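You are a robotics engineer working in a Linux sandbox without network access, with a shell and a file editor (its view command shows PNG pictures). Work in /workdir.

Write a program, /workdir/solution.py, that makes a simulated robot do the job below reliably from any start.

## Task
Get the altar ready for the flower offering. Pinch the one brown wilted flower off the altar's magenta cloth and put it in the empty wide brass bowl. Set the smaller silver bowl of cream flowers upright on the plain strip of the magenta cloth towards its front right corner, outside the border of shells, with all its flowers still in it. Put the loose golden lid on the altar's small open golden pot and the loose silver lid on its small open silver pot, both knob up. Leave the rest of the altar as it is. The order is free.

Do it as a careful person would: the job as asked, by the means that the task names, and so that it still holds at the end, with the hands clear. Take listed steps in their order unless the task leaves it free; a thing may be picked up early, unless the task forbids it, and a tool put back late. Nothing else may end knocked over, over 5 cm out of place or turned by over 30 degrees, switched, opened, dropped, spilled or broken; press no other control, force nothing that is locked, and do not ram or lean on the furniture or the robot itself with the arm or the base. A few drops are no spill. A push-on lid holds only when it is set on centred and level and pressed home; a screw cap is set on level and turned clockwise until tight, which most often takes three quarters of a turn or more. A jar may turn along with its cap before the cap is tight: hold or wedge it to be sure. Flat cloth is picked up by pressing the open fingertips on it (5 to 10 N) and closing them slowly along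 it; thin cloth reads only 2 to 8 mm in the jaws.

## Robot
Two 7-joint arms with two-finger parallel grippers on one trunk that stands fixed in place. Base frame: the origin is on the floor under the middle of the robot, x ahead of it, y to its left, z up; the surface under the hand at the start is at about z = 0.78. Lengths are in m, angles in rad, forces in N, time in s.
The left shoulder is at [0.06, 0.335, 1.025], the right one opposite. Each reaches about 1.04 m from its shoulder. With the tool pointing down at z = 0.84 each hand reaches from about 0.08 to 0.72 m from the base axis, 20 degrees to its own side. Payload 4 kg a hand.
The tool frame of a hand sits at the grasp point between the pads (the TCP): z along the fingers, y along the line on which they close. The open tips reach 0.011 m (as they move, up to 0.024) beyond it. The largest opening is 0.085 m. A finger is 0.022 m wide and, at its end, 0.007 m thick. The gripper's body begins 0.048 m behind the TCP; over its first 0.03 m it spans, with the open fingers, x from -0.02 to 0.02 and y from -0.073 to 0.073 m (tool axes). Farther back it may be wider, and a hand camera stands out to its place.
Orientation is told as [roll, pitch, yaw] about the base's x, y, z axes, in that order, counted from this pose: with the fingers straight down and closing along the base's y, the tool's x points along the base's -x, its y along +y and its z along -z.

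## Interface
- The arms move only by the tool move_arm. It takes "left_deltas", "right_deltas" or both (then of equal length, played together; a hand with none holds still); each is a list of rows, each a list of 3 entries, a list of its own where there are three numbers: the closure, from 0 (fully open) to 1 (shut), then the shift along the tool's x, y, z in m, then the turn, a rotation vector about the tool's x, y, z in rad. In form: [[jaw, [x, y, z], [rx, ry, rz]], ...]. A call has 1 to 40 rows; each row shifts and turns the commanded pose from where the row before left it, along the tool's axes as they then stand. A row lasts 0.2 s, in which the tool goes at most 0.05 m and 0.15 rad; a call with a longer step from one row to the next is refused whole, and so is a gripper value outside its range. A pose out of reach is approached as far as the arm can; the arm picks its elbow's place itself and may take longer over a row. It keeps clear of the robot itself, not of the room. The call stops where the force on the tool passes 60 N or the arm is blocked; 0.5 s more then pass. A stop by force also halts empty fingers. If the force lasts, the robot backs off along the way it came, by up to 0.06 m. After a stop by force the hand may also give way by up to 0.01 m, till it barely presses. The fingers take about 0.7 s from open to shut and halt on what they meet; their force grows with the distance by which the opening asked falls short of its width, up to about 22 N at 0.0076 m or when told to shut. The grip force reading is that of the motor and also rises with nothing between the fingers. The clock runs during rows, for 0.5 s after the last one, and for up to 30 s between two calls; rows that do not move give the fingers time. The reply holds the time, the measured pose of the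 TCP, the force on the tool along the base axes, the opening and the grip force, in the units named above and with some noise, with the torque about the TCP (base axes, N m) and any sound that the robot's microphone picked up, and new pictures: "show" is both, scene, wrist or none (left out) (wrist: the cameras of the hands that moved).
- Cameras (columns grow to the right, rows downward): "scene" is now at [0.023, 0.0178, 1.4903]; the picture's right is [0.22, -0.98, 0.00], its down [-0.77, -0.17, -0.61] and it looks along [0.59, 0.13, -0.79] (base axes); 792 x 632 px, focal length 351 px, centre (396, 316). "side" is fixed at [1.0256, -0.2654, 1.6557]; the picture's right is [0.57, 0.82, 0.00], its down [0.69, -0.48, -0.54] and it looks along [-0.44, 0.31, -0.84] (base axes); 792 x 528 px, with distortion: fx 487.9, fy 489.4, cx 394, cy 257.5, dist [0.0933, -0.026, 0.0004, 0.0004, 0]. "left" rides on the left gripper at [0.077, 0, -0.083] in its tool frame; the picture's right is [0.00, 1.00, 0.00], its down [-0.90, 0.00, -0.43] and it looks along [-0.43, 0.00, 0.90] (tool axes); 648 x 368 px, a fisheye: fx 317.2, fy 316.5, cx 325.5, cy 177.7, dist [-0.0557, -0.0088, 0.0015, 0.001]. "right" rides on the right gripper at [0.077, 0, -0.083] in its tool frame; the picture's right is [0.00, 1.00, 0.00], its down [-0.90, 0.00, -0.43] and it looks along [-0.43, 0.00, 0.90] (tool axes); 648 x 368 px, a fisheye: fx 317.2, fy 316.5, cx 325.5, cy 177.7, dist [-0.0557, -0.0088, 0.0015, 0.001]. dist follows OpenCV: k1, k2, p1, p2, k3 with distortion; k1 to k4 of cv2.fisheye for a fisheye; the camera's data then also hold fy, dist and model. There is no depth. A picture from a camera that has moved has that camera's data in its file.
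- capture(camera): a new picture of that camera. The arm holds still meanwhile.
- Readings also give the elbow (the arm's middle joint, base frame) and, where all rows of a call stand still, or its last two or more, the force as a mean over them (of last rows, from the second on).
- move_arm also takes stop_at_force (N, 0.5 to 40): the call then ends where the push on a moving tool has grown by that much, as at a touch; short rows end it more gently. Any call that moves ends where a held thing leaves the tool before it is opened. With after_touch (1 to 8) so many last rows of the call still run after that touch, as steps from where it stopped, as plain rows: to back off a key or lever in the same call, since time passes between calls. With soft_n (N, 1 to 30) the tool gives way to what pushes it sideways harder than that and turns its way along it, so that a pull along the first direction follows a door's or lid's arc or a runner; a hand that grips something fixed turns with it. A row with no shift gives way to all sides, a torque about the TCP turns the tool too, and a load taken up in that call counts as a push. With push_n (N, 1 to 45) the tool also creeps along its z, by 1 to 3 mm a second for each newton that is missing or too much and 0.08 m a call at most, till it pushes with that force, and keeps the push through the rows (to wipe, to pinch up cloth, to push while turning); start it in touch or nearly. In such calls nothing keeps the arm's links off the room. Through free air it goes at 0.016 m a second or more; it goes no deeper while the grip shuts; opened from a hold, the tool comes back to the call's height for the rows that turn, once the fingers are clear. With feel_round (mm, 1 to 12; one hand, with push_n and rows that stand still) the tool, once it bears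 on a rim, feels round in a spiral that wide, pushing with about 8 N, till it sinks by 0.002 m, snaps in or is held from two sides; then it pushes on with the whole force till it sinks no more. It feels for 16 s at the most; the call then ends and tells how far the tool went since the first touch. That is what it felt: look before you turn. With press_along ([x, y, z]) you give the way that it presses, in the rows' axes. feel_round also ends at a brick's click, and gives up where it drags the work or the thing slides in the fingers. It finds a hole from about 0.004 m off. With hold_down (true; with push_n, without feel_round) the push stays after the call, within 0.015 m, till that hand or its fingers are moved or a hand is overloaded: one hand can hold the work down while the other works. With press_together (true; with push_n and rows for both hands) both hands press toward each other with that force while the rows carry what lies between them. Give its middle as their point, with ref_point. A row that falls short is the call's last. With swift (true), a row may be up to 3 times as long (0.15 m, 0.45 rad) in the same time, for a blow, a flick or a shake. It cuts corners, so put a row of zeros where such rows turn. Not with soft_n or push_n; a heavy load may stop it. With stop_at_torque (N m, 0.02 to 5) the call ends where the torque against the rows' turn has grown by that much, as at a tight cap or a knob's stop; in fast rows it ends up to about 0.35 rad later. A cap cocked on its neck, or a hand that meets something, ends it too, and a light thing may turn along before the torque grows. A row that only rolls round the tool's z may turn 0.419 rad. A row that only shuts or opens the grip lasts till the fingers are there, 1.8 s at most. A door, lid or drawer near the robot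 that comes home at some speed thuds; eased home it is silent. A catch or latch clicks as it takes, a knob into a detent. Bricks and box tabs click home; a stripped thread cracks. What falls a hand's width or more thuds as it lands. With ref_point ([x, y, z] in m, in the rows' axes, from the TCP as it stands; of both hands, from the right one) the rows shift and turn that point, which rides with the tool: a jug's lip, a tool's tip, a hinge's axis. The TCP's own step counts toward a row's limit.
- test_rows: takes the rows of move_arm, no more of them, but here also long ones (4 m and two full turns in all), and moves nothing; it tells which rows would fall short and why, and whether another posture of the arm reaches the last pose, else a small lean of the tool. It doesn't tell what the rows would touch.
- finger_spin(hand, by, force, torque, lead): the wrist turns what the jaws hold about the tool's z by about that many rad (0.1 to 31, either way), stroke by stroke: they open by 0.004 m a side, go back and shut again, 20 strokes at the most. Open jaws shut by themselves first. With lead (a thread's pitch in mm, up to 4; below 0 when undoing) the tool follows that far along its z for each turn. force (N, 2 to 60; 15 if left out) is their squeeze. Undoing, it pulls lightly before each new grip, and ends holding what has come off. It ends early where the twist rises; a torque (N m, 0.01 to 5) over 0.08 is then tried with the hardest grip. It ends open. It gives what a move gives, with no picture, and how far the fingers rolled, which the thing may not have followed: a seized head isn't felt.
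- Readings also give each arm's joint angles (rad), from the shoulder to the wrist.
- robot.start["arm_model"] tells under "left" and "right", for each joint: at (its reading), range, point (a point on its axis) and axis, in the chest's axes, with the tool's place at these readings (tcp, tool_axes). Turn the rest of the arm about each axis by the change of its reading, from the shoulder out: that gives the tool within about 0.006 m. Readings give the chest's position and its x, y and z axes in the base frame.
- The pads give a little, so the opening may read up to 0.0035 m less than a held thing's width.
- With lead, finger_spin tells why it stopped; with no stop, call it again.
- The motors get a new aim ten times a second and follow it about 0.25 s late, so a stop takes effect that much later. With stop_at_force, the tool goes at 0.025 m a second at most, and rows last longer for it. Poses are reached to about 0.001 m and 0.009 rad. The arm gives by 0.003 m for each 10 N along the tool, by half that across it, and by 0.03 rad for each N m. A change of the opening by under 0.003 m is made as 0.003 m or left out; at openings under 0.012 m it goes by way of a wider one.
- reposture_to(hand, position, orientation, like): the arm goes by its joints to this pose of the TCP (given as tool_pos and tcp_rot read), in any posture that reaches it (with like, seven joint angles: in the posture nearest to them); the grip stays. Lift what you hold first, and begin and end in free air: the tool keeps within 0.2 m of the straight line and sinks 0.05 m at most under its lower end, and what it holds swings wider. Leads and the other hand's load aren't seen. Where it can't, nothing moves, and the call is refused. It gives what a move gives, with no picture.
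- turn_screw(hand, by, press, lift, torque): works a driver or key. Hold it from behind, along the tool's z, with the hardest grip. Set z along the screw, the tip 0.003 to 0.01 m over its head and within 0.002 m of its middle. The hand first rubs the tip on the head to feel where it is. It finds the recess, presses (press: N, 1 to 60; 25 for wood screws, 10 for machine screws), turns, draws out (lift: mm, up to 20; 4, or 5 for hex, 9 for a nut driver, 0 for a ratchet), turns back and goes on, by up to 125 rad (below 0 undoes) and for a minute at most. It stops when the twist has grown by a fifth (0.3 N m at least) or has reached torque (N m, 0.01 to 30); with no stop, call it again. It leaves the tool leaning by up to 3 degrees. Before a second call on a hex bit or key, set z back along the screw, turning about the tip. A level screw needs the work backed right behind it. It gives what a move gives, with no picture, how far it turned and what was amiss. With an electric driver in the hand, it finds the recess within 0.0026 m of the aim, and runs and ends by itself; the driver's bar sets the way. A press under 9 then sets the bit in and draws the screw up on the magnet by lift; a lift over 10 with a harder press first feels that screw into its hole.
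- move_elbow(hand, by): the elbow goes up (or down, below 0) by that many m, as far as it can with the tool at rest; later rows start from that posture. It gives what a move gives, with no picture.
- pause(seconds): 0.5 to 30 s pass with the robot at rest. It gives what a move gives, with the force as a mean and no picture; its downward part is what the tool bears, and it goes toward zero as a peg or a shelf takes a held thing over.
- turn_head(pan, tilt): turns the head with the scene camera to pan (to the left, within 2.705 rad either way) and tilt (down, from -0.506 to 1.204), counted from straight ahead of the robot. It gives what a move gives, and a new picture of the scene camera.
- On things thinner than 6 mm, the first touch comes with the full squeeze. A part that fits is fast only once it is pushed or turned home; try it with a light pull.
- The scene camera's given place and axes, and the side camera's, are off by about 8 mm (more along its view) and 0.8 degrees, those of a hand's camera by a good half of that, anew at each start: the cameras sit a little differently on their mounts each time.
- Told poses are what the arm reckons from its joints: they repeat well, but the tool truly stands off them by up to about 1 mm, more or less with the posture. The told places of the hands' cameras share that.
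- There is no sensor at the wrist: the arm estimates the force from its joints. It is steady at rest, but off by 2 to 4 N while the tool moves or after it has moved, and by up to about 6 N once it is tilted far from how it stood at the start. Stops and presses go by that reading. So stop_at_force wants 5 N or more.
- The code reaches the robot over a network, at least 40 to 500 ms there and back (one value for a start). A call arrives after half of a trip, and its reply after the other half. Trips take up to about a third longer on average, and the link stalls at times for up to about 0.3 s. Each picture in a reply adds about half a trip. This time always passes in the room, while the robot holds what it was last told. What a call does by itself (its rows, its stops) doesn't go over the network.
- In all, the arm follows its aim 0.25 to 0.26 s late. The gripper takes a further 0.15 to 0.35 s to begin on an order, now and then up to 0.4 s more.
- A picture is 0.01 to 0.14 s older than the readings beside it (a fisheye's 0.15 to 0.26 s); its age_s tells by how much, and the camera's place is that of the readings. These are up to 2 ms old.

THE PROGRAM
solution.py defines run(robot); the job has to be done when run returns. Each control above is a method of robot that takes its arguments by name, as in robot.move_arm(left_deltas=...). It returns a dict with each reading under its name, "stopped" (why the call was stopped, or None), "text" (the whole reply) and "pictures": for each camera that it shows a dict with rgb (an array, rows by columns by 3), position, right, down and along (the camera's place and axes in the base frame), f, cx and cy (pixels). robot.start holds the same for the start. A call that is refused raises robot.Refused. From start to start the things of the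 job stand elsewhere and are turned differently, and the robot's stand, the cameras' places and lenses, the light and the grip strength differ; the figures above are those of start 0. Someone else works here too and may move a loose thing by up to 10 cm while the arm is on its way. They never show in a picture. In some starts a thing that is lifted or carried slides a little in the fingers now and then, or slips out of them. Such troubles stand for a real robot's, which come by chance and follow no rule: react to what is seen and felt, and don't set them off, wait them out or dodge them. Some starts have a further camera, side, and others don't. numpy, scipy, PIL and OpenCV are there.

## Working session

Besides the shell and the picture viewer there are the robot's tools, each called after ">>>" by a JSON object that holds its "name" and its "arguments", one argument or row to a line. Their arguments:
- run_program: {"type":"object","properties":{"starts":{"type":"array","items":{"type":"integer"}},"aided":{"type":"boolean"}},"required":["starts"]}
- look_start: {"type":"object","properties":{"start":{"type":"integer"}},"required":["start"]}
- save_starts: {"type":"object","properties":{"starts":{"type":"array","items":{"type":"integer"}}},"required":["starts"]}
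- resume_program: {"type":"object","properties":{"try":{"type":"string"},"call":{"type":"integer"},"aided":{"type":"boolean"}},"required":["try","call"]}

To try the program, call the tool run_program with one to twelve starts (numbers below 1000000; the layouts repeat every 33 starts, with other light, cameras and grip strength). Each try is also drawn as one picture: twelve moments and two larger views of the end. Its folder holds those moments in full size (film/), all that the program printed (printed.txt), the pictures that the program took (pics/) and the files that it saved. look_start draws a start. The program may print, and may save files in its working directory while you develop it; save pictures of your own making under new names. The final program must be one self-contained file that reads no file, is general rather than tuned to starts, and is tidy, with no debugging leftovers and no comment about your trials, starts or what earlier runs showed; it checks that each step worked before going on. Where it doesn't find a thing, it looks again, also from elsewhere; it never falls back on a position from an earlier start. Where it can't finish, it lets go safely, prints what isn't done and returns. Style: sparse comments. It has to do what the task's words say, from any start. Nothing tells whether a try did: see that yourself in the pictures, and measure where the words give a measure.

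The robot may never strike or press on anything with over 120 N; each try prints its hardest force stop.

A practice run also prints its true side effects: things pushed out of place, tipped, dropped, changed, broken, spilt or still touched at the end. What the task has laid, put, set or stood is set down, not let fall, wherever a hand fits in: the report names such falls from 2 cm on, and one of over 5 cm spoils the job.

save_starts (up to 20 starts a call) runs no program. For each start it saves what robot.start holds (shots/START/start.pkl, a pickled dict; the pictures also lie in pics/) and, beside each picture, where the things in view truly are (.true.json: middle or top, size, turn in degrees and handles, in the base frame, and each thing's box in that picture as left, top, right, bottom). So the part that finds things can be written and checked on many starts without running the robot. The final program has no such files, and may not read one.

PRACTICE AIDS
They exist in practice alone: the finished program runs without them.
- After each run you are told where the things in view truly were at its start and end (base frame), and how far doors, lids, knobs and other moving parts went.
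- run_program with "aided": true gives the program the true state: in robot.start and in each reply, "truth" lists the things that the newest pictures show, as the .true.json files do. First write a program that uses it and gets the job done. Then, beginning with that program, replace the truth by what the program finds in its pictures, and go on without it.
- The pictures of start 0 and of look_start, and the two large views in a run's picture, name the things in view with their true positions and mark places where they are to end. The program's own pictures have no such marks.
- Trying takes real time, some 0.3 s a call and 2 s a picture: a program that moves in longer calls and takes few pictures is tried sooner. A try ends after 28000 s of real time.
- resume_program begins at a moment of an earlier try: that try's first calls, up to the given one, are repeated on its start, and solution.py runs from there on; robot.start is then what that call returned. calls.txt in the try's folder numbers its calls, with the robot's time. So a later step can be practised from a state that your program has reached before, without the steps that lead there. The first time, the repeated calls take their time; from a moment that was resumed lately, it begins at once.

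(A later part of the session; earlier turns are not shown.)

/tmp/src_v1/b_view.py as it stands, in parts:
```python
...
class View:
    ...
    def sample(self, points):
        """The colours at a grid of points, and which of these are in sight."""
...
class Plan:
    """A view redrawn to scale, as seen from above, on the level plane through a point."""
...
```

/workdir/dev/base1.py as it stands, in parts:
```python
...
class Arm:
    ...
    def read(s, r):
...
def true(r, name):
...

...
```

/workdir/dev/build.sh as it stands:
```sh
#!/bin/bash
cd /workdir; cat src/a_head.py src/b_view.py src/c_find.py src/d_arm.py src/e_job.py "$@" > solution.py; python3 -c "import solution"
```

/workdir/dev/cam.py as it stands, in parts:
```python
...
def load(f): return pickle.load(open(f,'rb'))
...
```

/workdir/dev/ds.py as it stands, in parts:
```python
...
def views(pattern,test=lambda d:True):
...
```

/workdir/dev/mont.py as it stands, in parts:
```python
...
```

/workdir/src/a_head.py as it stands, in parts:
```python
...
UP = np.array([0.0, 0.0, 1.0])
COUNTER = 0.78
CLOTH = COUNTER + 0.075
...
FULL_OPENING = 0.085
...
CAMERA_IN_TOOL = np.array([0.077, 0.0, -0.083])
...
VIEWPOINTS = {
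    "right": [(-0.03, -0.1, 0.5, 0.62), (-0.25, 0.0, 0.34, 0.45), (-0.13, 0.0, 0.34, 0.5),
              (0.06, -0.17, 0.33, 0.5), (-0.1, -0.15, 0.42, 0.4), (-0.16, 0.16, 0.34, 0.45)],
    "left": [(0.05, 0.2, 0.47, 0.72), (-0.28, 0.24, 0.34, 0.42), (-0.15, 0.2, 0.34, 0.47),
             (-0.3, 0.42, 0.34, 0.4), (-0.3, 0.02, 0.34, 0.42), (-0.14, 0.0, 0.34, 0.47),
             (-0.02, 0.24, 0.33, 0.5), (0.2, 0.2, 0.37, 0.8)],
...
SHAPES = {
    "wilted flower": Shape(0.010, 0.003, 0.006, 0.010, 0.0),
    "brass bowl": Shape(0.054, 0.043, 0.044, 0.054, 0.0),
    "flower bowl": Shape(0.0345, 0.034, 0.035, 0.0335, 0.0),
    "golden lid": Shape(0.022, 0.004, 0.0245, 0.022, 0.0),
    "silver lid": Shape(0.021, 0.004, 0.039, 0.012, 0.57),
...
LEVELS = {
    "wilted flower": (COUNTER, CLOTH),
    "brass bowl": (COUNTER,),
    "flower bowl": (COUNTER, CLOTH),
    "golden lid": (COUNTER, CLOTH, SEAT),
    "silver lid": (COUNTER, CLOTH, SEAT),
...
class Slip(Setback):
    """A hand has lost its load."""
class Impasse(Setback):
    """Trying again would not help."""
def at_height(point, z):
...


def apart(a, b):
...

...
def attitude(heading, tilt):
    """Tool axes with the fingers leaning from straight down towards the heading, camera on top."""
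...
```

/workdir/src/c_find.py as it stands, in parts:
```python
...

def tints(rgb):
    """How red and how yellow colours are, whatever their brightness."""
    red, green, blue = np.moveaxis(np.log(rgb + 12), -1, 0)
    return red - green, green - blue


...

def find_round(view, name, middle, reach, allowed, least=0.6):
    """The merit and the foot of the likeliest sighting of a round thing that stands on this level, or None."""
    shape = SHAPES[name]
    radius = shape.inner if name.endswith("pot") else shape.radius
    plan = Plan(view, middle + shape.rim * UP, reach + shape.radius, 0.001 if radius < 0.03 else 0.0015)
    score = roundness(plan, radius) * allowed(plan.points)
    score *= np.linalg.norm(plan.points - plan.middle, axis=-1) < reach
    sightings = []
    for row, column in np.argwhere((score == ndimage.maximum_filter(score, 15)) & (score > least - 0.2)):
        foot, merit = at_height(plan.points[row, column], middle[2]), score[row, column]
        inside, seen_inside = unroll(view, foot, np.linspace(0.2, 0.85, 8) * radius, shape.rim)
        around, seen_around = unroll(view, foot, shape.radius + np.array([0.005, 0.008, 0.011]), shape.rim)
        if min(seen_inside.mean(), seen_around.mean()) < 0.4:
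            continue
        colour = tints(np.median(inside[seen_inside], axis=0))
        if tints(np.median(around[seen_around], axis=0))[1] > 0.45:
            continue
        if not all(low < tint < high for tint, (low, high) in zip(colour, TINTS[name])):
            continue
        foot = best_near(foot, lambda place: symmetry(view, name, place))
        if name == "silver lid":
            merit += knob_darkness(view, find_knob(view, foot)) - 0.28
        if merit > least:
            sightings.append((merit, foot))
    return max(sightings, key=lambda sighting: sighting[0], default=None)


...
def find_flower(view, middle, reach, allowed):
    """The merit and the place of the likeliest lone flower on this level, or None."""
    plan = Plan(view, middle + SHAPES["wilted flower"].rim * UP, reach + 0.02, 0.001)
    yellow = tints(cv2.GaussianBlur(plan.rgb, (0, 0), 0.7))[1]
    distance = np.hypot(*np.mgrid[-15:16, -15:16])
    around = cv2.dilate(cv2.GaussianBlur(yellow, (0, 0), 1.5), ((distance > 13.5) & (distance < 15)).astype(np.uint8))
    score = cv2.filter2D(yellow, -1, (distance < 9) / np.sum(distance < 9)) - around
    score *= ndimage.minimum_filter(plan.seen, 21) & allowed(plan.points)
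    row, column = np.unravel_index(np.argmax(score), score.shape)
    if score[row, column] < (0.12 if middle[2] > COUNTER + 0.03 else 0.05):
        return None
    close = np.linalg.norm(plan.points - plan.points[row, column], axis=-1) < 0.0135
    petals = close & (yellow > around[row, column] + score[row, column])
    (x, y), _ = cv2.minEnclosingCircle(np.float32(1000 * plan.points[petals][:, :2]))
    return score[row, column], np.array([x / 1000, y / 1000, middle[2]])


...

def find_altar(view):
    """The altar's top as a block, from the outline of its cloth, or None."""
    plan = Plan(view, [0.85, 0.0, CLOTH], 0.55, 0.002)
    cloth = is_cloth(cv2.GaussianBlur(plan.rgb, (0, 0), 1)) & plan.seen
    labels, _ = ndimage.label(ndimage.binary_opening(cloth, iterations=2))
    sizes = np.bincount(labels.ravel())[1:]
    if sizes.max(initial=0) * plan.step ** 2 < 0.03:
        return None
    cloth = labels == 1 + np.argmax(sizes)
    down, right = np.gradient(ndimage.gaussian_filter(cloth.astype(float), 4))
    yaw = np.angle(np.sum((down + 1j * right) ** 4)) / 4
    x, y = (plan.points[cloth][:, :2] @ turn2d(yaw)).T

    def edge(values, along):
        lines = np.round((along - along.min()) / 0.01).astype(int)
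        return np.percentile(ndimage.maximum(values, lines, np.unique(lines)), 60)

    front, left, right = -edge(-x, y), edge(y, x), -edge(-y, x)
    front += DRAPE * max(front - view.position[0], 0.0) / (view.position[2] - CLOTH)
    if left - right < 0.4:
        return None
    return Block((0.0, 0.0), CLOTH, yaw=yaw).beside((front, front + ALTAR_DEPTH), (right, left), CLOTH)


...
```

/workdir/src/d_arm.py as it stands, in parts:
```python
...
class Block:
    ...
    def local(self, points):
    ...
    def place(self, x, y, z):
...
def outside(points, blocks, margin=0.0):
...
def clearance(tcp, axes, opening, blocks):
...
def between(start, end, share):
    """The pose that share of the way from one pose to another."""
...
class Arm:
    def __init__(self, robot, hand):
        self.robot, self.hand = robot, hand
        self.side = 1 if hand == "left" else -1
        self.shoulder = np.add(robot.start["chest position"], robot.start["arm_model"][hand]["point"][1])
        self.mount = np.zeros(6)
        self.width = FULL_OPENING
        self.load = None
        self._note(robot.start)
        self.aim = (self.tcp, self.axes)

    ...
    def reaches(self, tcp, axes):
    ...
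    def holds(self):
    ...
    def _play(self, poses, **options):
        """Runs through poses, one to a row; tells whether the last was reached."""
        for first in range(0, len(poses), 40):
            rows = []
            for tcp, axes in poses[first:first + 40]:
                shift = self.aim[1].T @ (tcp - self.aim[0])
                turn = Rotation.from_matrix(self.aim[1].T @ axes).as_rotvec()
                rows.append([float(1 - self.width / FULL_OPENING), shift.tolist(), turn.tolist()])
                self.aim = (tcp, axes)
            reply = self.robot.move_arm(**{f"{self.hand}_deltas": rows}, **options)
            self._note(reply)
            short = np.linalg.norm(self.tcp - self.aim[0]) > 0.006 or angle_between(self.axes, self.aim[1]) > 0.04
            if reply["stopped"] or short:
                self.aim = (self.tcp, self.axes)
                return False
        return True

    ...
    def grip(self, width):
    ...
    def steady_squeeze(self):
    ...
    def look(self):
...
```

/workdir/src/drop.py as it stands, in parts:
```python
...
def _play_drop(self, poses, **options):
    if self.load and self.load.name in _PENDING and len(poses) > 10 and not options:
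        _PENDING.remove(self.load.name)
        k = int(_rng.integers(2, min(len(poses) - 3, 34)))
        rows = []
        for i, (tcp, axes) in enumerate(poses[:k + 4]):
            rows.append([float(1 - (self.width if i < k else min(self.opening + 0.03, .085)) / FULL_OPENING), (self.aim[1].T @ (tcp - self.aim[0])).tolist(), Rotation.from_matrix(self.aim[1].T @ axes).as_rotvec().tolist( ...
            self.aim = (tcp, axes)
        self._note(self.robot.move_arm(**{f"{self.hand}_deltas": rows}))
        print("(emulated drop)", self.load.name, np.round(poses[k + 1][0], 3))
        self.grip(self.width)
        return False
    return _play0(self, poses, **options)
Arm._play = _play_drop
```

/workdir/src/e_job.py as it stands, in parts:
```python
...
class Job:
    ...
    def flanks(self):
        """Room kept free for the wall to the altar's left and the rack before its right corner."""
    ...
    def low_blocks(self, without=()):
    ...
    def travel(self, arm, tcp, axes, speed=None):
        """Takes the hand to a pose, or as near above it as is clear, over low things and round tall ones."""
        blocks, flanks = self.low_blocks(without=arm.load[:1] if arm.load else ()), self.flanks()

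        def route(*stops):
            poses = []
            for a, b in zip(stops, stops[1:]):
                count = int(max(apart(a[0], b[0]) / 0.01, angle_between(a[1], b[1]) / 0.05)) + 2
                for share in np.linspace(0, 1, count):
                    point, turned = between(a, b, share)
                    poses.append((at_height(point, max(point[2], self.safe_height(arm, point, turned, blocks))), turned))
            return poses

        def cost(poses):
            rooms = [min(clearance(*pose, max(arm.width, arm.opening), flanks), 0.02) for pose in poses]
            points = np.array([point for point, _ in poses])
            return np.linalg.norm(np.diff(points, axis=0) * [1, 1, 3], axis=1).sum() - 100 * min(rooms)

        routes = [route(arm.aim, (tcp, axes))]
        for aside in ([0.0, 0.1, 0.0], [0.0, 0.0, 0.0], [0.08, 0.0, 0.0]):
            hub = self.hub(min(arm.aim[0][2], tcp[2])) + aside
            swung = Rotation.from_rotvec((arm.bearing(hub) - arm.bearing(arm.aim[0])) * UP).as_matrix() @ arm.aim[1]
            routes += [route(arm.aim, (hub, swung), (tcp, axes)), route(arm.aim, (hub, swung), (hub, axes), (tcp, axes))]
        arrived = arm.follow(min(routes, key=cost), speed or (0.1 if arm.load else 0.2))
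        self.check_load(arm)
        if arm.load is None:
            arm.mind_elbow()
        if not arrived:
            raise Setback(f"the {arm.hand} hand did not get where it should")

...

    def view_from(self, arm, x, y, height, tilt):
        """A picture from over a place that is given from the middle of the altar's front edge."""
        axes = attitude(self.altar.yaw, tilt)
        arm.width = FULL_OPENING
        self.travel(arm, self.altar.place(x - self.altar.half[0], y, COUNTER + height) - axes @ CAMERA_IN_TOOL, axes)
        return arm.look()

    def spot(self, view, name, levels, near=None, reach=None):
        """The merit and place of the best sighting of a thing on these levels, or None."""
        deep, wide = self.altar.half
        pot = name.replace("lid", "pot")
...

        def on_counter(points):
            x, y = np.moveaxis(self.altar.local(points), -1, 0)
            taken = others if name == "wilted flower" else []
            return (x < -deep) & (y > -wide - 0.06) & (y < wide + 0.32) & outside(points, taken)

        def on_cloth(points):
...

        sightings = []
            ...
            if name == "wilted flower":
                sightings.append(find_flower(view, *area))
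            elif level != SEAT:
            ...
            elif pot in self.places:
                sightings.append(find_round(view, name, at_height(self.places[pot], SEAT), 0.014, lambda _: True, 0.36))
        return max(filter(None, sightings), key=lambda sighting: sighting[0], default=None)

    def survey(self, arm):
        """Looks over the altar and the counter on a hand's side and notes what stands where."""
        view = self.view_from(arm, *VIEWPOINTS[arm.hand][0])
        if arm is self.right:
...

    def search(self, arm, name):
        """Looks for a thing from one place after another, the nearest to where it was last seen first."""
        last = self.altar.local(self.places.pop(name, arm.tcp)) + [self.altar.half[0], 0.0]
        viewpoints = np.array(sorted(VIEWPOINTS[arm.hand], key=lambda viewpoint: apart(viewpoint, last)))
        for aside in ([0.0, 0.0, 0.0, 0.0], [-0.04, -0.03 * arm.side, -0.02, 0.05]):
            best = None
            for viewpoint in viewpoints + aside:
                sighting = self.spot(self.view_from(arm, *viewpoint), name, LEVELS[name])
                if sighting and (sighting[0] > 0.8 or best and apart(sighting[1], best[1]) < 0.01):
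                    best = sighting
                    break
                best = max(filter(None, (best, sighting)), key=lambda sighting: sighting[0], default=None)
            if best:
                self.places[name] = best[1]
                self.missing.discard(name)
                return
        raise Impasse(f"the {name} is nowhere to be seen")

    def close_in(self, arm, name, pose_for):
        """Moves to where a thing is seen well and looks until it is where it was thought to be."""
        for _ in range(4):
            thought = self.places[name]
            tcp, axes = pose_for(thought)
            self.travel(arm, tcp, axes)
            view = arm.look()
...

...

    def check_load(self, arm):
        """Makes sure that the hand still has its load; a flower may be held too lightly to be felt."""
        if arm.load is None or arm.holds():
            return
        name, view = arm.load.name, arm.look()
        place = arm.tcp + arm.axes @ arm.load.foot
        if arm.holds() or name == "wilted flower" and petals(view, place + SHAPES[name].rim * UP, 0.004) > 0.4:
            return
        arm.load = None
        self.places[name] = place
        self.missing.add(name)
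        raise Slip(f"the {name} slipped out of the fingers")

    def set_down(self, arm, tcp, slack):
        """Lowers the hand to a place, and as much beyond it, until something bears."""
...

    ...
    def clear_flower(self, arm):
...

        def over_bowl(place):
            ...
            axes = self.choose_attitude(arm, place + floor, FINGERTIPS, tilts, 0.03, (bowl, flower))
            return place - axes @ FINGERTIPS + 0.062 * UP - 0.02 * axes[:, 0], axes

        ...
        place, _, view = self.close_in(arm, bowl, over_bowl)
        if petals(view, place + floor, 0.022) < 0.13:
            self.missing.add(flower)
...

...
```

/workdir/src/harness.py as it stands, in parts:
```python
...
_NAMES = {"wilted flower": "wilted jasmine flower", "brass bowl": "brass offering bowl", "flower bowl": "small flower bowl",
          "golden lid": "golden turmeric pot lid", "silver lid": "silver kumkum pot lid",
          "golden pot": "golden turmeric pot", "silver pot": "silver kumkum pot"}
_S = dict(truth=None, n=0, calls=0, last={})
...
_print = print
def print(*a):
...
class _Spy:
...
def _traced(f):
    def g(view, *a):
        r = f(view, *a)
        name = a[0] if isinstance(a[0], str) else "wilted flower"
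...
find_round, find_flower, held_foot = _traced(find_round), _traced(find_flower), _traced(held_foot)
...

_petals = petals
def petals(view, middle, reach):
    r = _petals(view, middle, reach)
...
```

```bash
cd /workdir && cat > dev/ed.py <<'EOF'
def sub(f,a,b):
    s=open(f).read(); assert s.count(a)==1,(f,a,s.count(a)); open(f,'w').write(s.replace(a,b))
def cut(f,a,b,new):
    s=open(f).read(); i=s.index(a); j=s.index(b,i) if b else len(s); open(f,'w').write(s[:i]+new+s[j:])
A,B,C,D,E,H=['/workdir/src/%s.py'%n for n in ('a_head','b_view','c_find','d_arm','e_job','harness')]
EOF
python3 - <<'EOF'
exec(open('/workdir/dev/ed.py').read())
cut(C,"def petals(","def find_altar",'''def find_petals(view, middle, reach, allowed=lambda points: True):
    """The merit and the place of the plainest star of six brown petals on this level, or None."""
    plan = Plan(view, middle + SHAPES["wilted flower"].rim * UP, reach + 0.008, 0.0008)
    shades = np.log(plan.rgb + 20)
    shades = np.dstack([shades, shades[..., 0] - shades[..., 2]])
    around = plan.step * (np.arange(-10, 11) + 1j * np.arange(-10, 11)[:, None])
    ring = (np.abs(around) > 0.005) & (np.abs(around) < 0.0081)

    def mean(values, weights):
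        return fftconvolve(values, weights[..., None] / np.abs(weights).sum(), "same", axes=(0, 1))

    sixfold = 2 * np.sum(np.abs(mean(shades, ring * np.exp(6j * np.angle(around)))) ** 2, axis=-1)
    score = sixfold / (np.sum(mean(shades ** 2, ring) - mean(shades, ring) ** 2, axis=-1) + 0.006)
    score *= mean(shades[..., 3:], np.abs(around) < 0.004)[..., 0] > 0.22
    score *= ndimage.minimum_filter(plan.seen, 13, mode="constant") & allowed(plan.points)
    score *= np.linalg.norm(plan.points - plan.middle, axis=-1) < reach
    best = np.unravel_index(np.argmax(score), score.shape)
    return (score[best], at_height(plan.points[best], middle[2])) if score[best] > 0.0 else None


''')
EOF
cat > /tmp/f6.py <<'EOF'
exec(open('/workdir/dev/ds.py').read())
import collections
R=collections.defaultdict(list)
for v in views('022_* 013_* 010_* 008_*', lambda d:d['tool'] is not None and (d['hand']=='right' or 'calibrate' in d['where'])):
    L=v.d['last']; g=v.d['goal']; w=v.d['where']
    t=v.true.get('wilted flower'); c=np.array(t['centre']) if t else np.array([9,9,9.])
    def add(k,p,r,al=lambda p:True):
        s=find_petals(v,p,r,al); R[k].append((s[0] if s else 0,v.tag+(str(np.round(s[1][:2]-(c[:2] if 'true' in k else 0),3)) if s else '')))
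    tip=v.tool[0]+v.tool[1]@[-.004,0,.022]
    held=np.linalg.norm(tip-c)<.008
    if held: add('held true',tip-.003*UP,.006)
    elif v.d['hand']=='right': add('fingers false',tip-.003*UP,.006)
    b=v.true.get('brass bowl')
    if b and apart(b['centre'],v.tool[0])<.04 and v.tool[0][2]<.92 and not held:
        add('bowl true' if c[2]<.795 and apart(c,b['centre'])<.04 else 'bowl false',at_height(b['centre'],.785),.028)
    if v.tag[:3]!='022' or v.position[2]>1.2: continue
    def al(p):
        ok=(p[...,0]-g[0]+.765<.665)&(p[...,1]-g[1]-.263>-.37)
        for n,r in (('small flower bowl',.0345),('brass offering bowl',.054)):
            top=at_height(L[n][0],L[n][2][1]); s=(v.position[2]-.783)/(v.position[2]-top[2]); q=v.position+(top-v.position)*s
            ok&=np.linalg.norm(p[...,:2]-q[:2],axis=-1)>r*s
        return ok
    here=abs(c[2]-.783)<.002
    if here and v.sample(c[None,None])[1].all() and al(c) and np.linalg.norm(v.position-c)<.42 and 's10v011' not in v.tag: add('counter true',at_height(c,.78),.01)
    add('counter false',at_height(v.position,.78),min(v.position[2]-.78,.22),lambda p:al(p)&(np.linalg.norm(p[...,:2]-(v.position+(c-v.position)*(v.position[2]-.783)/(v.position[2]-c[2]))[:2],axis=-1)>.015))
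for k,x in sorted(R.items()):
    x.sort(reverse='false' in k); print(k,len(x),'med %.2f'%np.median([y[0] for y in x]),['%.2f %s'%y for y in x[:6]])
EOF
time python3 /tmp/f6.py
```

```text
bowl false 9 med 0.02 ['0.03 022s8v010[ 0.482 -0.115]', '0.03 022s12v012[ 0.406 -0.065]', '0.03 022s24v010[ 0.59  -0.131]', '0.03 010s3v009[ 0.494 -0.206]', '0.02 022s7v010[ 0.506 -0.059]', '0.02 022s10v010[ 0.505 -0.144]']
bowl true 18 med 0.30 ['0.14 013s15v010[0.003 0.   ]', '0.15 010s4v010[ 0.001 -0.001]', '0.16 010s13v010[-0.001  0.001]', '0.22 010s15v018[0.002 0.   ]', '0.24 010s15v013[ 0.002 -0.   ]', '0.25 008s16v010[0.001 0.001]']
counter false 157 med 0.09 ['0.33 022s10v009[ 0.637 -0.059]', '0.28 022s8v001[ 0.6   -0.035]', '0.26 022s15v030[0.635 0.295]', '0.22 022s8v003[ 0.592 -0.045]', '0.22 022s8v002[0.417 0.166]', '0.22 022s15v015[0.624 0.294]']
counter true 32 med 0.44 ['0.03 022s12v013[-0.006 -0.004]', '0.05 022s6v014[-0.004 -0.001]', '0.07 022s6v012[ 0.002 -0.004]', '0.07 022s7v012[0.006 0.   ]', '0.07 022s24v012[0.001 0.   ]', '0.21 022s7v013[-0.003  0.004]']
fingers false 398 med 0.00 ['0.23 008s16v011[ 0.659 -0.045]', '0.22 022s15v037[ 0.767 -0.265]', '0.21 013s16v013[ 0.801 -0.262]', '0.20 022s24v012[ 0.819 -0.264]', '0.19 013s16v011[ 0.662 -0.045]', '0.19 010s25v012[ 0.764 -0.217]']
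held true 21 med 0.16 ['0.03 010s15v014[-0.009 -0.004]', '0.04 010s15v019[-0.    -0.001]', '0.07 010s9v009[-0.007 -0.003]', '0.09 010s2v014[0.002 0.001]', '0.10 013s3v009[ 0.002 -0.   ]', '0.11 010s4v009[-0.001 -0.002]']
real	1m6.191s
user	0m59.400s
sys	0m7.206s
```

```bash
cd /workdir && python3 - <<'EOF'
exec(open('/workdir/dev/ed.py').read())
sub(C,"def find_petals(view, middle, reach, allowed=lambda points: True):","def find_petals(view, middle, reach, allowed=anywhere, least=0.26):")
sub(C,"if score[best] > 0.0 else None","if score[best] > least else None")
sub(C,"def find_round(view, name, middle, reach, allowed, least=0.6):","def find_round(view, name, middle, reach, allowed=anywhere, least=0.6):")
sub(C,"def tints(rgb):",'''def anywhere(points):
    return np.ones(points.shape[:-1], bool)


def tints(rgb):''')
sub(C,'''likeliest lone flower on this level, or None."""''','''likeliest lone brown patch of a flower's size on the cloth, or None."""''')
sub(C,"< (0.12 if middle[2] > COUNTER + 0.03 else 0.05):","< 0.12:")
sub(E,'''            taken = others if name == "wilted flower" else []
            return (x < -deep) & (y > -wide - 0.06) & (y < wide + 0.32) & outside(points, taken)
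''','''            sightlines = points + (view.position - points) * 0.03 / (view.position[2] - COUNTER)
            taken = self.low_blocks(without=(name,)) if name == "wilted flower" else []
            return (x < -deep + 0.01) & (y > -wide - 0.06) & (y < wide + 0.32) & outside(sightlines, taken)
''')
sub(E,'''sightings.append(find_flower(view, *area))''','''sightings.append((find_flower if level == CLOTH else find_petals)(view, *area))''')
sub(E,"0.014, lambda _: True, 0.36))","0.014, least=0.36))")
cut(E,"    def check_load","    def set_down",'''    def check_load(self, arm):
        """Makes sure that the hand still has its load; a flower is held too lightly to go by the squeeze alone."""
        if arm.load is None or arm.holds() or arm.load.name == "wilted flower" and not arm.halted:
            return
        if arm.steady_squeeze() < 0.3 or arm.opening < 0.003:
            name = arm.load.name
            self.places[name] = arm.tcp + arm.axes @ arm.load.foot
            self.missing.add(name)
            arm.load = None
            raise Slip(f"the {name} slipped out of the fingers")

''')
sub(D,'''            if reply["stopped"] or short:
''','''            self.halted = bool(reply["stopped"] or short)
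            if self.halted:
''')
sub(D,'''        self.load = None
''','''        self.load = None
        self.halted = False
''')
sub(E,"if petals(view, place + floor, 0.022) < 0.13:","if find_petals(view, place + 0.005 * UP, 0.028, least=0.075) is None:")
sub(E,"+ 0.062 * UP - 0.02 * axes[:, 0], axes","+ 0.064 * UP - 0.025 * axes[:, 0], axes")
sub(E,'''        for aside in ([0.0, 0.1, 0.0],''','''        halfway, half_turned = between(arm.aim, (tcp, axes), 0.5)
        for aside in (0.02, 0.045):
            routes.append(route(arm.aim, (halfway - [0.0, arm.side * aside, 0.0], half_turned), (tcp, axes)))
        for aside in ([0.0, 0.1, 0.0],''')
cut(E,"    def view_from","    def spot",'''    def viewing_pose(self, x, y, height, tilt):
        """The pose that puts a hand's camera over a place given from the middle of the altar's front edge."""
        axes = attitude(self.altar.yaw, tilt)
        return self.altar.place(x - self.altar.half[0], y, COUNTER + height) - axes @ CAMERA_IN_TOOL, axes

    def view_from(self, arm, viewpoint):
        arm.width = FULL_OPENING
        self.travel(arm, *self.viewing_pose(*viewpoint))
        return arm.look()

''')
s=open(E).read().replace("self.view_from(arm, *","self.view_from(arm, "); open(E,'w').write(s)
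cut(E,"    def search(self","    def close_in",'''    def search(self, arm, name):
        """Looks for a thing from one place after another, beginning round where it was last seen."""
        last = self.altar.local(self.places.pop(name, arm.tcp)) + [self.altar.half[0], 0.0]
        nearby = []
        for offset in ((0.0, 0.0), (-0.05, 0.05), (0.05, -0.03)):
            pose = self.viewing_pose(*last + offset, 0.29, 0.45)
            if arm.reaches(*pose) and clearance(*pose, FULL_OPENING, self.flanks()) > 0.015:
                nearby.append((*last + offset, 0.29, 0.45))
        usual = np.array(sorted(VIEWPOINTS[arm.hand], key=lambda viewpoint: apart(viewpoint, last)))
        for viewpoints in ([*nearby, *usual], usual + [-0.04, -0.03 * arm.side, 0.0, 0.05]):
            best = None
            for viewpoint in viewpoints:
                sighting = self.spot(self.view_from(arm, viewpoint), name, LEVELS[name])
                if sighting and (sighting[0] > 0.8 or best and apart(sighting[1], best[1]) < 0.01):
                    best = sighting
                    break
                best = max(filter(None, (best, sighting)), key=lambda sighting: sighting[0], default=None)
            if best:
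                self.places[name] = best[1]
                self.missing.discard(name)
                return
        raise Impasse(f"the {name} is nowhere to be seen")

''')
cut(H,"_petals = petals",None,'''_petals = find_petals
def find_petals(view, middle, reach, *a, **k):
    r = _petals(view, middle, reach, *a, **k)
    t = _S["last"].get(_NAMES["wilted flower"])
    _print("     P", round(reach, 3), r and (round(float(r[0]), 2), np.round((r[1] - t[0])[:2] * 1000, 1)), file=_log)
    return r
''')
sub(H,"def g(view, *a):\n        r = f(view, *a)","def g(view, *a, **k):\n        r = f(view, *a, **k)")
sub('/workdir/src/drop.py',"        self.grip(self.width)\n","        self.grip(self.width)\n        self.halted = True\n")
sub('/workdir/src/drop.py',"min(len(poses) - 3, 34)","min(len(poses) - 6, 34)")
EOF
dev/build.sh src/harness.py src/drop.py
```

```text
(no output)
```

>>> {"name": "run_program", "arguments": {
  "starts": [14,17,18,19,20,21],
  "aided": true
}}

```text
start 14: the program ran to its end; ended at 426 s after 234 calls; force stops 0; side effects: wilted flower was dropped, not set down; picture: runs/023_start14/film.png
truly, at the start (base frame, m): wilted jasmine flower middle [0.702, -0.196, 0.858], turned -171.0 degrees; brass offering bowl middle [0.498, -0.102, 0.802], turned 61.0 degrees; small flower bowl middle [0.62, -0.001, 0.797], turned -90.0 degrees; magenta cloth top [0.765, -0.213, 0.855], turned -92.0 degrees; golden turmeric pot lid middle [0.376, 0.011, 0.792], turned 72.0 degrees; golden turmeric pot middle [0.762, 0.226, 0.868], turned 87.0 degrees; silver kumkum pot lid middle [0.363, 0.195, 0.799], turned -176.0 degrees; silver kumkum pot middle [0.848, 0.196, 0.867], turned -90.0 degrees; white tube rack middle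 [0.517, -0.375, 0.9], turned -88.0 degrees; shallow white basket middle [0.517, -0.375, 0.953], turned -88.0 degrees; teaspoon middle [0.495, 0.085, 0.787], turned -82.0 degrees; cowrie shell middle [0.708, 0.14, 0.86], turned 92.0 degrees; cowrie shell middle [0.706, 0.118, 0.859], turned 93.0 degrees; oiled cotton wick middle [0.682, 0.31, 0.824], turned -70.0 degrees; cowrie shell middle [0.707, 0.088, 0.86], turned -97.0 degrees; cowrie shell middle [0.728, 0.146, 0.859], turned 1.0 degrees
truly, at the end (base frame, m): wilted jasmine flower middle [0.636, -0.114, 0.783], turned 53.0 degrees; brass offering bowl middle [0.498, -0.102, 0.802], turned 61.0 degrees; small flower bowl middle [0.763, -0.215, 0.872], turned -61.0 degrees; magenta cloth top [0.765, -0.213, 0.855], turned -92.0 degrees; golden turmeric pot lid middle [0.763, 0.225, 0.89], turned 102.0 degrees; golden turmeric pot middle [0.762, 0.225, 0.868], turned 88.0 degrees; silver kumkum pot lid middle [0.848, 0.196, 0.896], turned -117.0 degrees; silver kumkum pot middle [0.848, 0.196, 0.867], turned -90.0 degrees; white tube rack middle [0.517, -0.375, 0.9], turned -88.0 degrees; shallow white basket middle [0.517, -0.375, 0.953], turned -88.0 degrees; tamarind paste dish middle [0.51, 0.49, 0.787], turned -90.0 degrees; long cotton wick middle [0.537, 0.612, 0.84], turned -150.0 degrees; soap paste dish middle [0.51, -0.578, 0.787], turned -90.0 degrees; brass oil lamp middle [0.55, 0.62, 0.815], turned -150.0 degrees; steel water jug middle [0.55, -0.68, 0.843], turned -90.0 degrees; steel water pot middle [0.635, -0.432, 0.813], turned -90.0 degrees
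(emulated drop) wilted flower [ 0.606 -0.122  0.875]
the wilted flower slipped out of the fingers
the wilted flower is not in the brass bowl
the wilted flower is not where it was
the wilted flower is nowhere to be seen
the grip missed the golden lid's knob
Not done: the wilted flower into the brass bowl
END golden off 1 z 0.89 tilt 0; silver off 0 z 0.896 tilt 0; flower off 139; bowl off 3 tilt 0

start 17: the program ran to its end; ended at 436 s after 295 calls; force stops 0; side effects: none; picture: runs/023_start17/film.png
truly, at the start (base frame, m): wilted jasmine flower middle [0.72, -0.241, 0.857], turned -90.0 degrees; brass offering bowl middle [0.515, -0.135, 0.802], turned -90.0 degrees; small flower bowl middle [0.62, -0.051, 0.797], turned -90.0 degrees; magenta cloth top [0.765, -0.263, 0.855], turned -92.0 degrees; golden turmeric pot lid middle [0.393, 0.062, 0.792], turned 118.0 degrees; golden turmeric pot middle [0.775, 0.148, 0.868], turned -78.0 degrees; silver kumkum pot lid middle [0.504, 0.237, 0.799], turned 161.0 degrees; silver kumkum pot middle [0.85, 0.17, 0.867], turned 149.0 degrees; white tube rack middle [0.517, -0.425, 0.9], turned -88.0 degrees; shallow white basket middle [0.517, -0.425, 0.953], turned -88.0 degrees; teaspoon middle [0.495, 0.035, 0.787], turned -82.0 degrees; cowrie shell middle [0.708, 0.09, 0.86], turned 92.0 degrees; cowrie shell middle [0.706, 0.068, 0.859], turned 93.0 degrees; cowrie shell middle [0.707, 0.038, 0.86], turned -97.0 degrees; cowrie shell middle [0.728, 0.096, 0.859], turned 1.0 degrees; oiled cotton wick middle [0.682, 0.26, 0.824], turned -70.0 degrees
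truly, at the end (base frame, m): wilted jasmine flower middle [0.513, -0.136, 0.787], turned 22.0 degrees; brass offering bowl middle [0.515, -0.135, 0.802], turned -90.0 degrees; small flower bowl middle [0.766, -0.263, 0.872], turned -71.0 degrees; magenta cloth top [0.765, -0.263, 0.855], turned -92.0 degrees; golden turmeric pot lid middle [0.774, 0.153, 0.89], turned 142.0 degrees; golden turmeric pot middle [0.773, 0.156, 0.868], turned -75.0 degrees; silver kumkum pot lid middle [0.851, 0.171, 0.896], turned 162.0 degrees; silver kumkum pot middle [0.85, 0.17, 0.867], turned 150.0 degrees; white tube rack middle [0.517, -0.425, 0.9], turned -88.0 degrees; shallow white basket middle [0.517, -0.425, 0.953], turned -88.0 degrees; long cotton wick middle [0.537, 0.562, 0.84], turned -150.0 degrees; tamarind paste dish middle [0.51, 0.44, 0.787], turned -90.0 degrees; brass oil lamp middle [0.55, 0.57, 0.815], turned -150.0 degrees; soap paste dish middle [0.51, -0.628, 0.787], turned -90.0 degrees; steel water pot middle [0.635, -0.482, 0.813], turned -90.0 degrees
(emulated drop) wilted flower [ 0.667 -0.211  0.905]
the wilted flower slipped out of the fingers
the wilted flower is not in the brass bowl
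the golden lid does not lie level
The altar is ready.
END golden off 3 z 0.89 tilt 0; silver off 1 z 0.896 tilt 0; flower off 2; bowl off 1 tilt 0

start 18: the program ran to its end; ended at 429 s after 245 calls; force stops 0; side effects: none; picture: runs/023_start18/film.png
truly, at the start (base frame, m): wilted jasmine flower middle [0.72, -0.291, 0.857], turned -90.0 degrees; brass offering bowl middle [0.515, -0.185, 0.802], turned -90.0 degrees; small flower bowl middle [0.62, -0.101, 0.797], turned -90.0 degrees; magenta cloth top [0.765, -0.313, 0.855], turned -92.0 degrees; golden turmeric pot lid middle [0.453, 0.174, 0.792], turned -28.0 degrees; golden turmeric pot middle [0.78, 0.103, 0.868], turned 48.0 degrees; silver kumkum pot lid middle [0.536, 0.14, 0.799], turned -149.0 degrees; silver kumkum pot middle [0.867, 0.099, 0.867], turned 3.0 degrees; white tube rack middle [0.517, -0.475, 0.9], turned -88.0 degrees; shallow white basket middle [0.517, -0.475, 0.953], turned -88.0 degrees; teaspoon middle [0.495, -0.015, 0.787], turned -82.0 degrees; cowrie shell middle [0.696, -0.223, 0.86], turned 92.0 degrees; cowrie shell middle [0.705, -0.243, 0.86], turned -1.0 degrees; cowrie shell middle [0.698, -0.198, 0.859], turned 87.0 degrees; cowrie shell middle [0.699, -0.172, 0.86], turned -93.0 degrees; cowrie shell middle [0.708, 0.04, 0.86], turned 92.0 degrees
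truly, at the end (base frame, m): wilted jasmine flower middle [0.65, -0.254, 0.783], turned -73.0 degrees; brass offering bowl middle [0.444, -0.148, 0.802], turned -90.0 degrees; small flower bowl middle [0.767, -0.314, 0.872], turned -73.0 degrees; magenta cloth top [0.765, -0.313, 0.855], turned -92.0 degrees; golden turmeric pot lid middle [0.78, 0.103, 0.89], turned -27.0 degrees; golden turmeric pot middle [0.78, 0.103, 0.868], turned 48.0 degrees; silver kumkum pot lid middle [0.867, 0.098, 0.896], turned 179.0 degrees; silver kumkum pot middle [0.867, 0.099, 0.867], turned 4.0 degrees; white tube rack middle [0.517, -0.475, 0.9], turned -88.0 degrees; shallow white basket middle [0.517, -0.475, 0.953], turned -88.0 degrees; long cotton wick middle [0.537, 0.512, 0.84], turned -150.0 degrees; tamarind paste dish middle [0.51, 0.39, 0.787], turned -90.0 degrees; brass oil lamp middle [0.55, 0.52, 0.815], turned -150.0 degrees
(emulated drop) wilted flower [ 0.63  -0.238  0.884]
the wilted flower slipped out of the fingers
the wilted flower is not in the brass bowl
the wilted flower is not where it was
the wilted flower is not where it was
the wilted flower is not where it was
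the wilted flower is not where it was
the wilted flower is not where it was
Not done: the wilted flower into the brass bowl
END golden off 0 z 0.89 tilt 0; silver off 1 z 0.896 tilt 0; flower off 232; bowl off 2 tilt 0

start 19: the program ran to its end; ended at 305 s after 200 calls; force stops 0; side effects: none; picture: runs/023_start19/film.png
truly, at the start (base frame, m): wilted jasmine flower middle [0.716, -0.258, 0.857], turned -176.0 degrees; brass offering bowl middle [0.515, -0.135, 0.802], turned -90.0 degrees; small flower bowl middle [0.62, -0.051, 0.797], turned -90.0 degrees; magenta cloth top [0.765, -0.263, 0.855], turned -92.0 degrees; golden turmeric pot lid middle [0.475, 0.167, 0.792], turned 109.0 degrees; golden turmeric pot middle [0.714, 0.172, 0.868], turned 49.0 degrees; silver kumkum pot lid middle [0.416, 0.234, 0.799], turned -177.0 degrees; silver kumkum pot middle [0.845, 0.159, 0.867], turned 150.0 degrees; white tube rack middle [0.517, -0.425, 0.9], turned -88.0 degrees; shallow white basket middle [0.517, -0.425, 0.953], turned -88.0 degrees; soap paste dish middle [0.51, -0.628, 0.787], turned -90.0 degrees; steel water jug middle [0.55, -0.73, 0.843], turned -90.0 degrees; teaspoon middle [0.495, 0.035, 0.787], turned -82.0 degrees; steel water pot middle [0.635, -0.482, 0.813], turned -90.0 degrees
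truly, at the end (base frame, m): wilted jasmine flower middle [0.515, -0.136, 0.787], turned -112.0 degrees; brass offering bowl middle [0.515, -0.135, 0.802], turned -90.0 degrees; small flower bowl middle [0.765, -0.266, 0.872], turned -70.0 degrees; magenta cloth top [0.765, -0.263, 0.855], turned -92.0 degrees; golden turmeric pot lid middle [0.712, 0.172, 0.89], turned 117.0 degrees; golden turmeric pot middle [0.714, 0.172, 0.868], turned 49.0 degrees; silver kumkum pot lid middle [0.845, 0.16, 0.896], turned -139.0 degrees; silver kumkum pot middle [0.845, 0.159, 0.867], turned 150.0 degrees; white tube rack middle [0.517, -0.425, 0.9], turned -88.0 degrees; shallow white basket middle [0.517, -0.425, 0.953], turned -88.0 degrees; long cotton wick middle [0.537, 0.562, 0.84], turned -150.0 degrees; tamarind paste dish middle [0.51, 0.44, 0.787], turned -90.0 degrees; brass oil lamp middle [0.55, 0.57, 0.815], turned -150.0 degrees; soap paste dish middle [0.51, -0.628, 0.787], turned -90.0 degrees; steel water pot middle [0.635, -0.482, 0.813], turned -90.0 degrees
(emulated drop) wilted flower [ 0.685 -0.235  0.905]
the wilted flower slipped out of the fingers
the wilted flower is not in the brass bowl
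The altar is ready.
END golden off 2 z 0.89 tilt 0; silver off 1 z 0.896 tilt 0; flower off 1; bowl off 3 tilt 0

start 20: the program ran to its end; ended at 365 s after 203 calls; force stops 0; side effects: none; picture: runs/023_start20/film.png
truly, at the start (base frame, m): wilted jasmine flower middle [0.719, -0.25, 0.857], turned -133.0 degrees; brass offering bowl middle [0.515, -0.135, 0.802], turned -90.0 degrees; small flower bowl middle [0.62, -0.051, 0.797], turned -90.0 degrees; magenta cloth top [0.765, -0.263, 0.855], turned -92.0 degrees; golden turmeric pot lid middle [0.422, 0.042, 0.792], turned 104.0 degrees; golden turmeric pot middle [0.76, 0.149, 0.868], turned -90.0 degrees; silver kumkum pot lid middle [0.526, 0.188, 0.799], turned 122.0 degrees; silver kumkum pot middle [0.841, 0.164, 0.867], turned -97.0 degrees; white tube rack middle [0.517, -0.425, 0.9], turned -88.0 degrees; shallow white basket middle [0.517, -0.425, 0.953], turned -88.0 degrees; soap paste dish middle [0.51, -0.628, 0.787], turned -90.0 degrees; steel water jug middle [0.55, -0.73, 0.843], turned -90.0 degrees; teaspoon middle [0.495, 0.035, 0.787], turned -82.0 degrees; oiled cotton wick middle [0.682, 0.26, 0.824], turned -70.0 degrees; cowrie shell middle [0.708, 0.09, 0.86], turned 92.0 degrees; cowrie shell middle [0.706, 0.068, 0.859], turned 93.0 degrees
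truly, at the end (base frame, m): wilted jasmine flower middle [0.515, -0.135, 0.787], turned -60.0 degrees; brass offering bowl middle [0.515, -0.135, 0.802], turned -90.0 degrees; small flower bowl middle [0.763, -0.265, 0.872], turned -69.0 degrees; magenta cloth top [0.765, -0.263, 0.855], turned -92.0 degrees; golden turmeric pot lid middle [0.759, 0.149, 0.89], turned 129.0 degrees; golden turmeric pot middle [0.76, 0.149, 0.868], turned -90.0 degrees; silver kumkum pot lid middle [0.841, 0.164, 0.896], turned 129.0 degrees; silver kumkum pot middle [0.841, 0.164, 0.867], turned -97.0 degrees; white tube rack middle [0.517, -0.425, 0.9], turned -88.0 degrees; shallow white basket middle [0.517, -0.425, 0.953], turned -88.0 degrees; long cotton wick middle [0.537, 0.562, 0.84], turned -150.0 degrees; tamarind paste dish middle [0.51, 0.44, 0.787], turned -90.0 degrees; brass oil lamp middle [0.55, 0.57, 0.815], turned -150.0 degrees; soap paste dish middle [0.51, -0.628, 0.787], turned -90.0 degrees; steel water pot middle [0.635, -0.482, 0.813], turned -90.0 degrees
(emulated drop) wilted flower [ 0.566 -0.166  0.87 ]
the wilted flower slipped out of the fingers
the wilted flower is not in the brass bowl
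The altar is ready.
END golden off 1 z 0.89 tilt 0; silver off 0 z 0.896 tilt 0; flower off 0; bowl off 3 tilt 0

start 21: the program ran to its end; ended at 574 s after 326 calls; force stops 0; side effects: wilted flower was dropped, not set down; picture: runs/023_start21/film.png
truly, at the start (base frame, m): wilted jasmine flower middle [0.72, -0.191, 0.857], turned -90.0 degrees; brass offering bowl middle [0.515, -0.085, 0.802], turned -90.0 degrees; small flower bowl middle [0.62, -0.001, 0.797], turned -90.0 degrees; magenta cloth top [0.765, -0.213, 0.855], turned -92.0 degrees; golden turmeric pot lid middle [0.417, 0.054, 0.792], turned 177.0 degrees; golden turmeric pot middle [0.748, 0.219, 0.868], turned 27.0 degrees; silver kumkum pot lid middle [0.378, 0.29, 0.799], turned 51.0 degrees; silver kumkum pot middle [0.867, 0.201, 0.867], turned 56.0 degrees; white tube rack middle [0.517, -0.375, 0.9], turned -88.0 degrees; shallow white basket middle [0.517, -0.375, 0.953], turned -88.0 degrees; cowrie shell middle [0.696, -0.123, 0.86], turned 92.0 degrees; cowrie shell middle [0.698, -0.098, 0.859], turned 87.0 degrees; cowrie shell middle [0.699, -0.072, 0.86], turned -93.0 degrees; cream jasmine flower middle [0.602, -0.001, 0.808], turned -24.0 degrees; cream jasmine flower middle [0.614, -0.019, 0.808], turned 13.0 degrees; cowrie shell middle [0.706, -0.143, 0.86], turned -1.0 degrees
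truly, at the end (base frame, m): wilted jasmine flower middle [0.643, -0.185, 0.783], turned 46.0 degrees; brass offering bowl middle [0.423, -0.067, 0.802], turned -92.0 degrees; small flower bowl middle [0.764, -0.214, 0.872], turned -61.0 degrees; magenta cloth top [0.765, -0.213, 0.855], turned -92.0 degrees; golden turmeric pot lid middle [0.748, 0.219, 0.89], turned -161.0 degrees; golden turmeric pot middle [0.746, 0.219, 0.868], turned 25.0 degrees; silver kumkum pot lid middle [0.866, 0.201, 0.896], turned 105.0 degrees; silver kumkum pot middle [0.867, 0.201, 0.867], turned 56.0 degrees; white tube rack middle [0.517, -0.375, 0.9], turned -88.0 degrees; shallow white basket middle [0.517, -0.375, 0.953], turned -88.0 degrees; tamarind paste dish middle [0.51, 0.49, 0.787], turned -90.0 degrees; long cotton wick middle [0.537, 0.612, 0.84], turned -150.0 degrees; soap paste dish middle [0.51, -0.578, 0.787], turned -90.0 degrees; brass oil lamp middle [0.55, 0.62, 0.815], turned -150.0 degrees; steel water jug middle [0.55, -0.68, 0.843], turned -90.0 degrees; steel water pot middle [0.635, -0.432, 0.813], turned -90.0 degrees
(emulated drop) wilted flower [ 0.637 -0.143  0.892]
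the wilted flower slipped out of the fingers
the wilted flower is not in the brass bowl
the wilted flower is not where it was
the wilted flower is not where it was
the wilted flower is not where it was
the wilted flower is not where it was
the right hand did not get where it should
Not done: the wilted flower into the brass bowl
END golden off 2 z 0.89 tilt 0; silver off 1 z 0.896 tilt 0; flower off 250; bowl off 1 tilt 0
```

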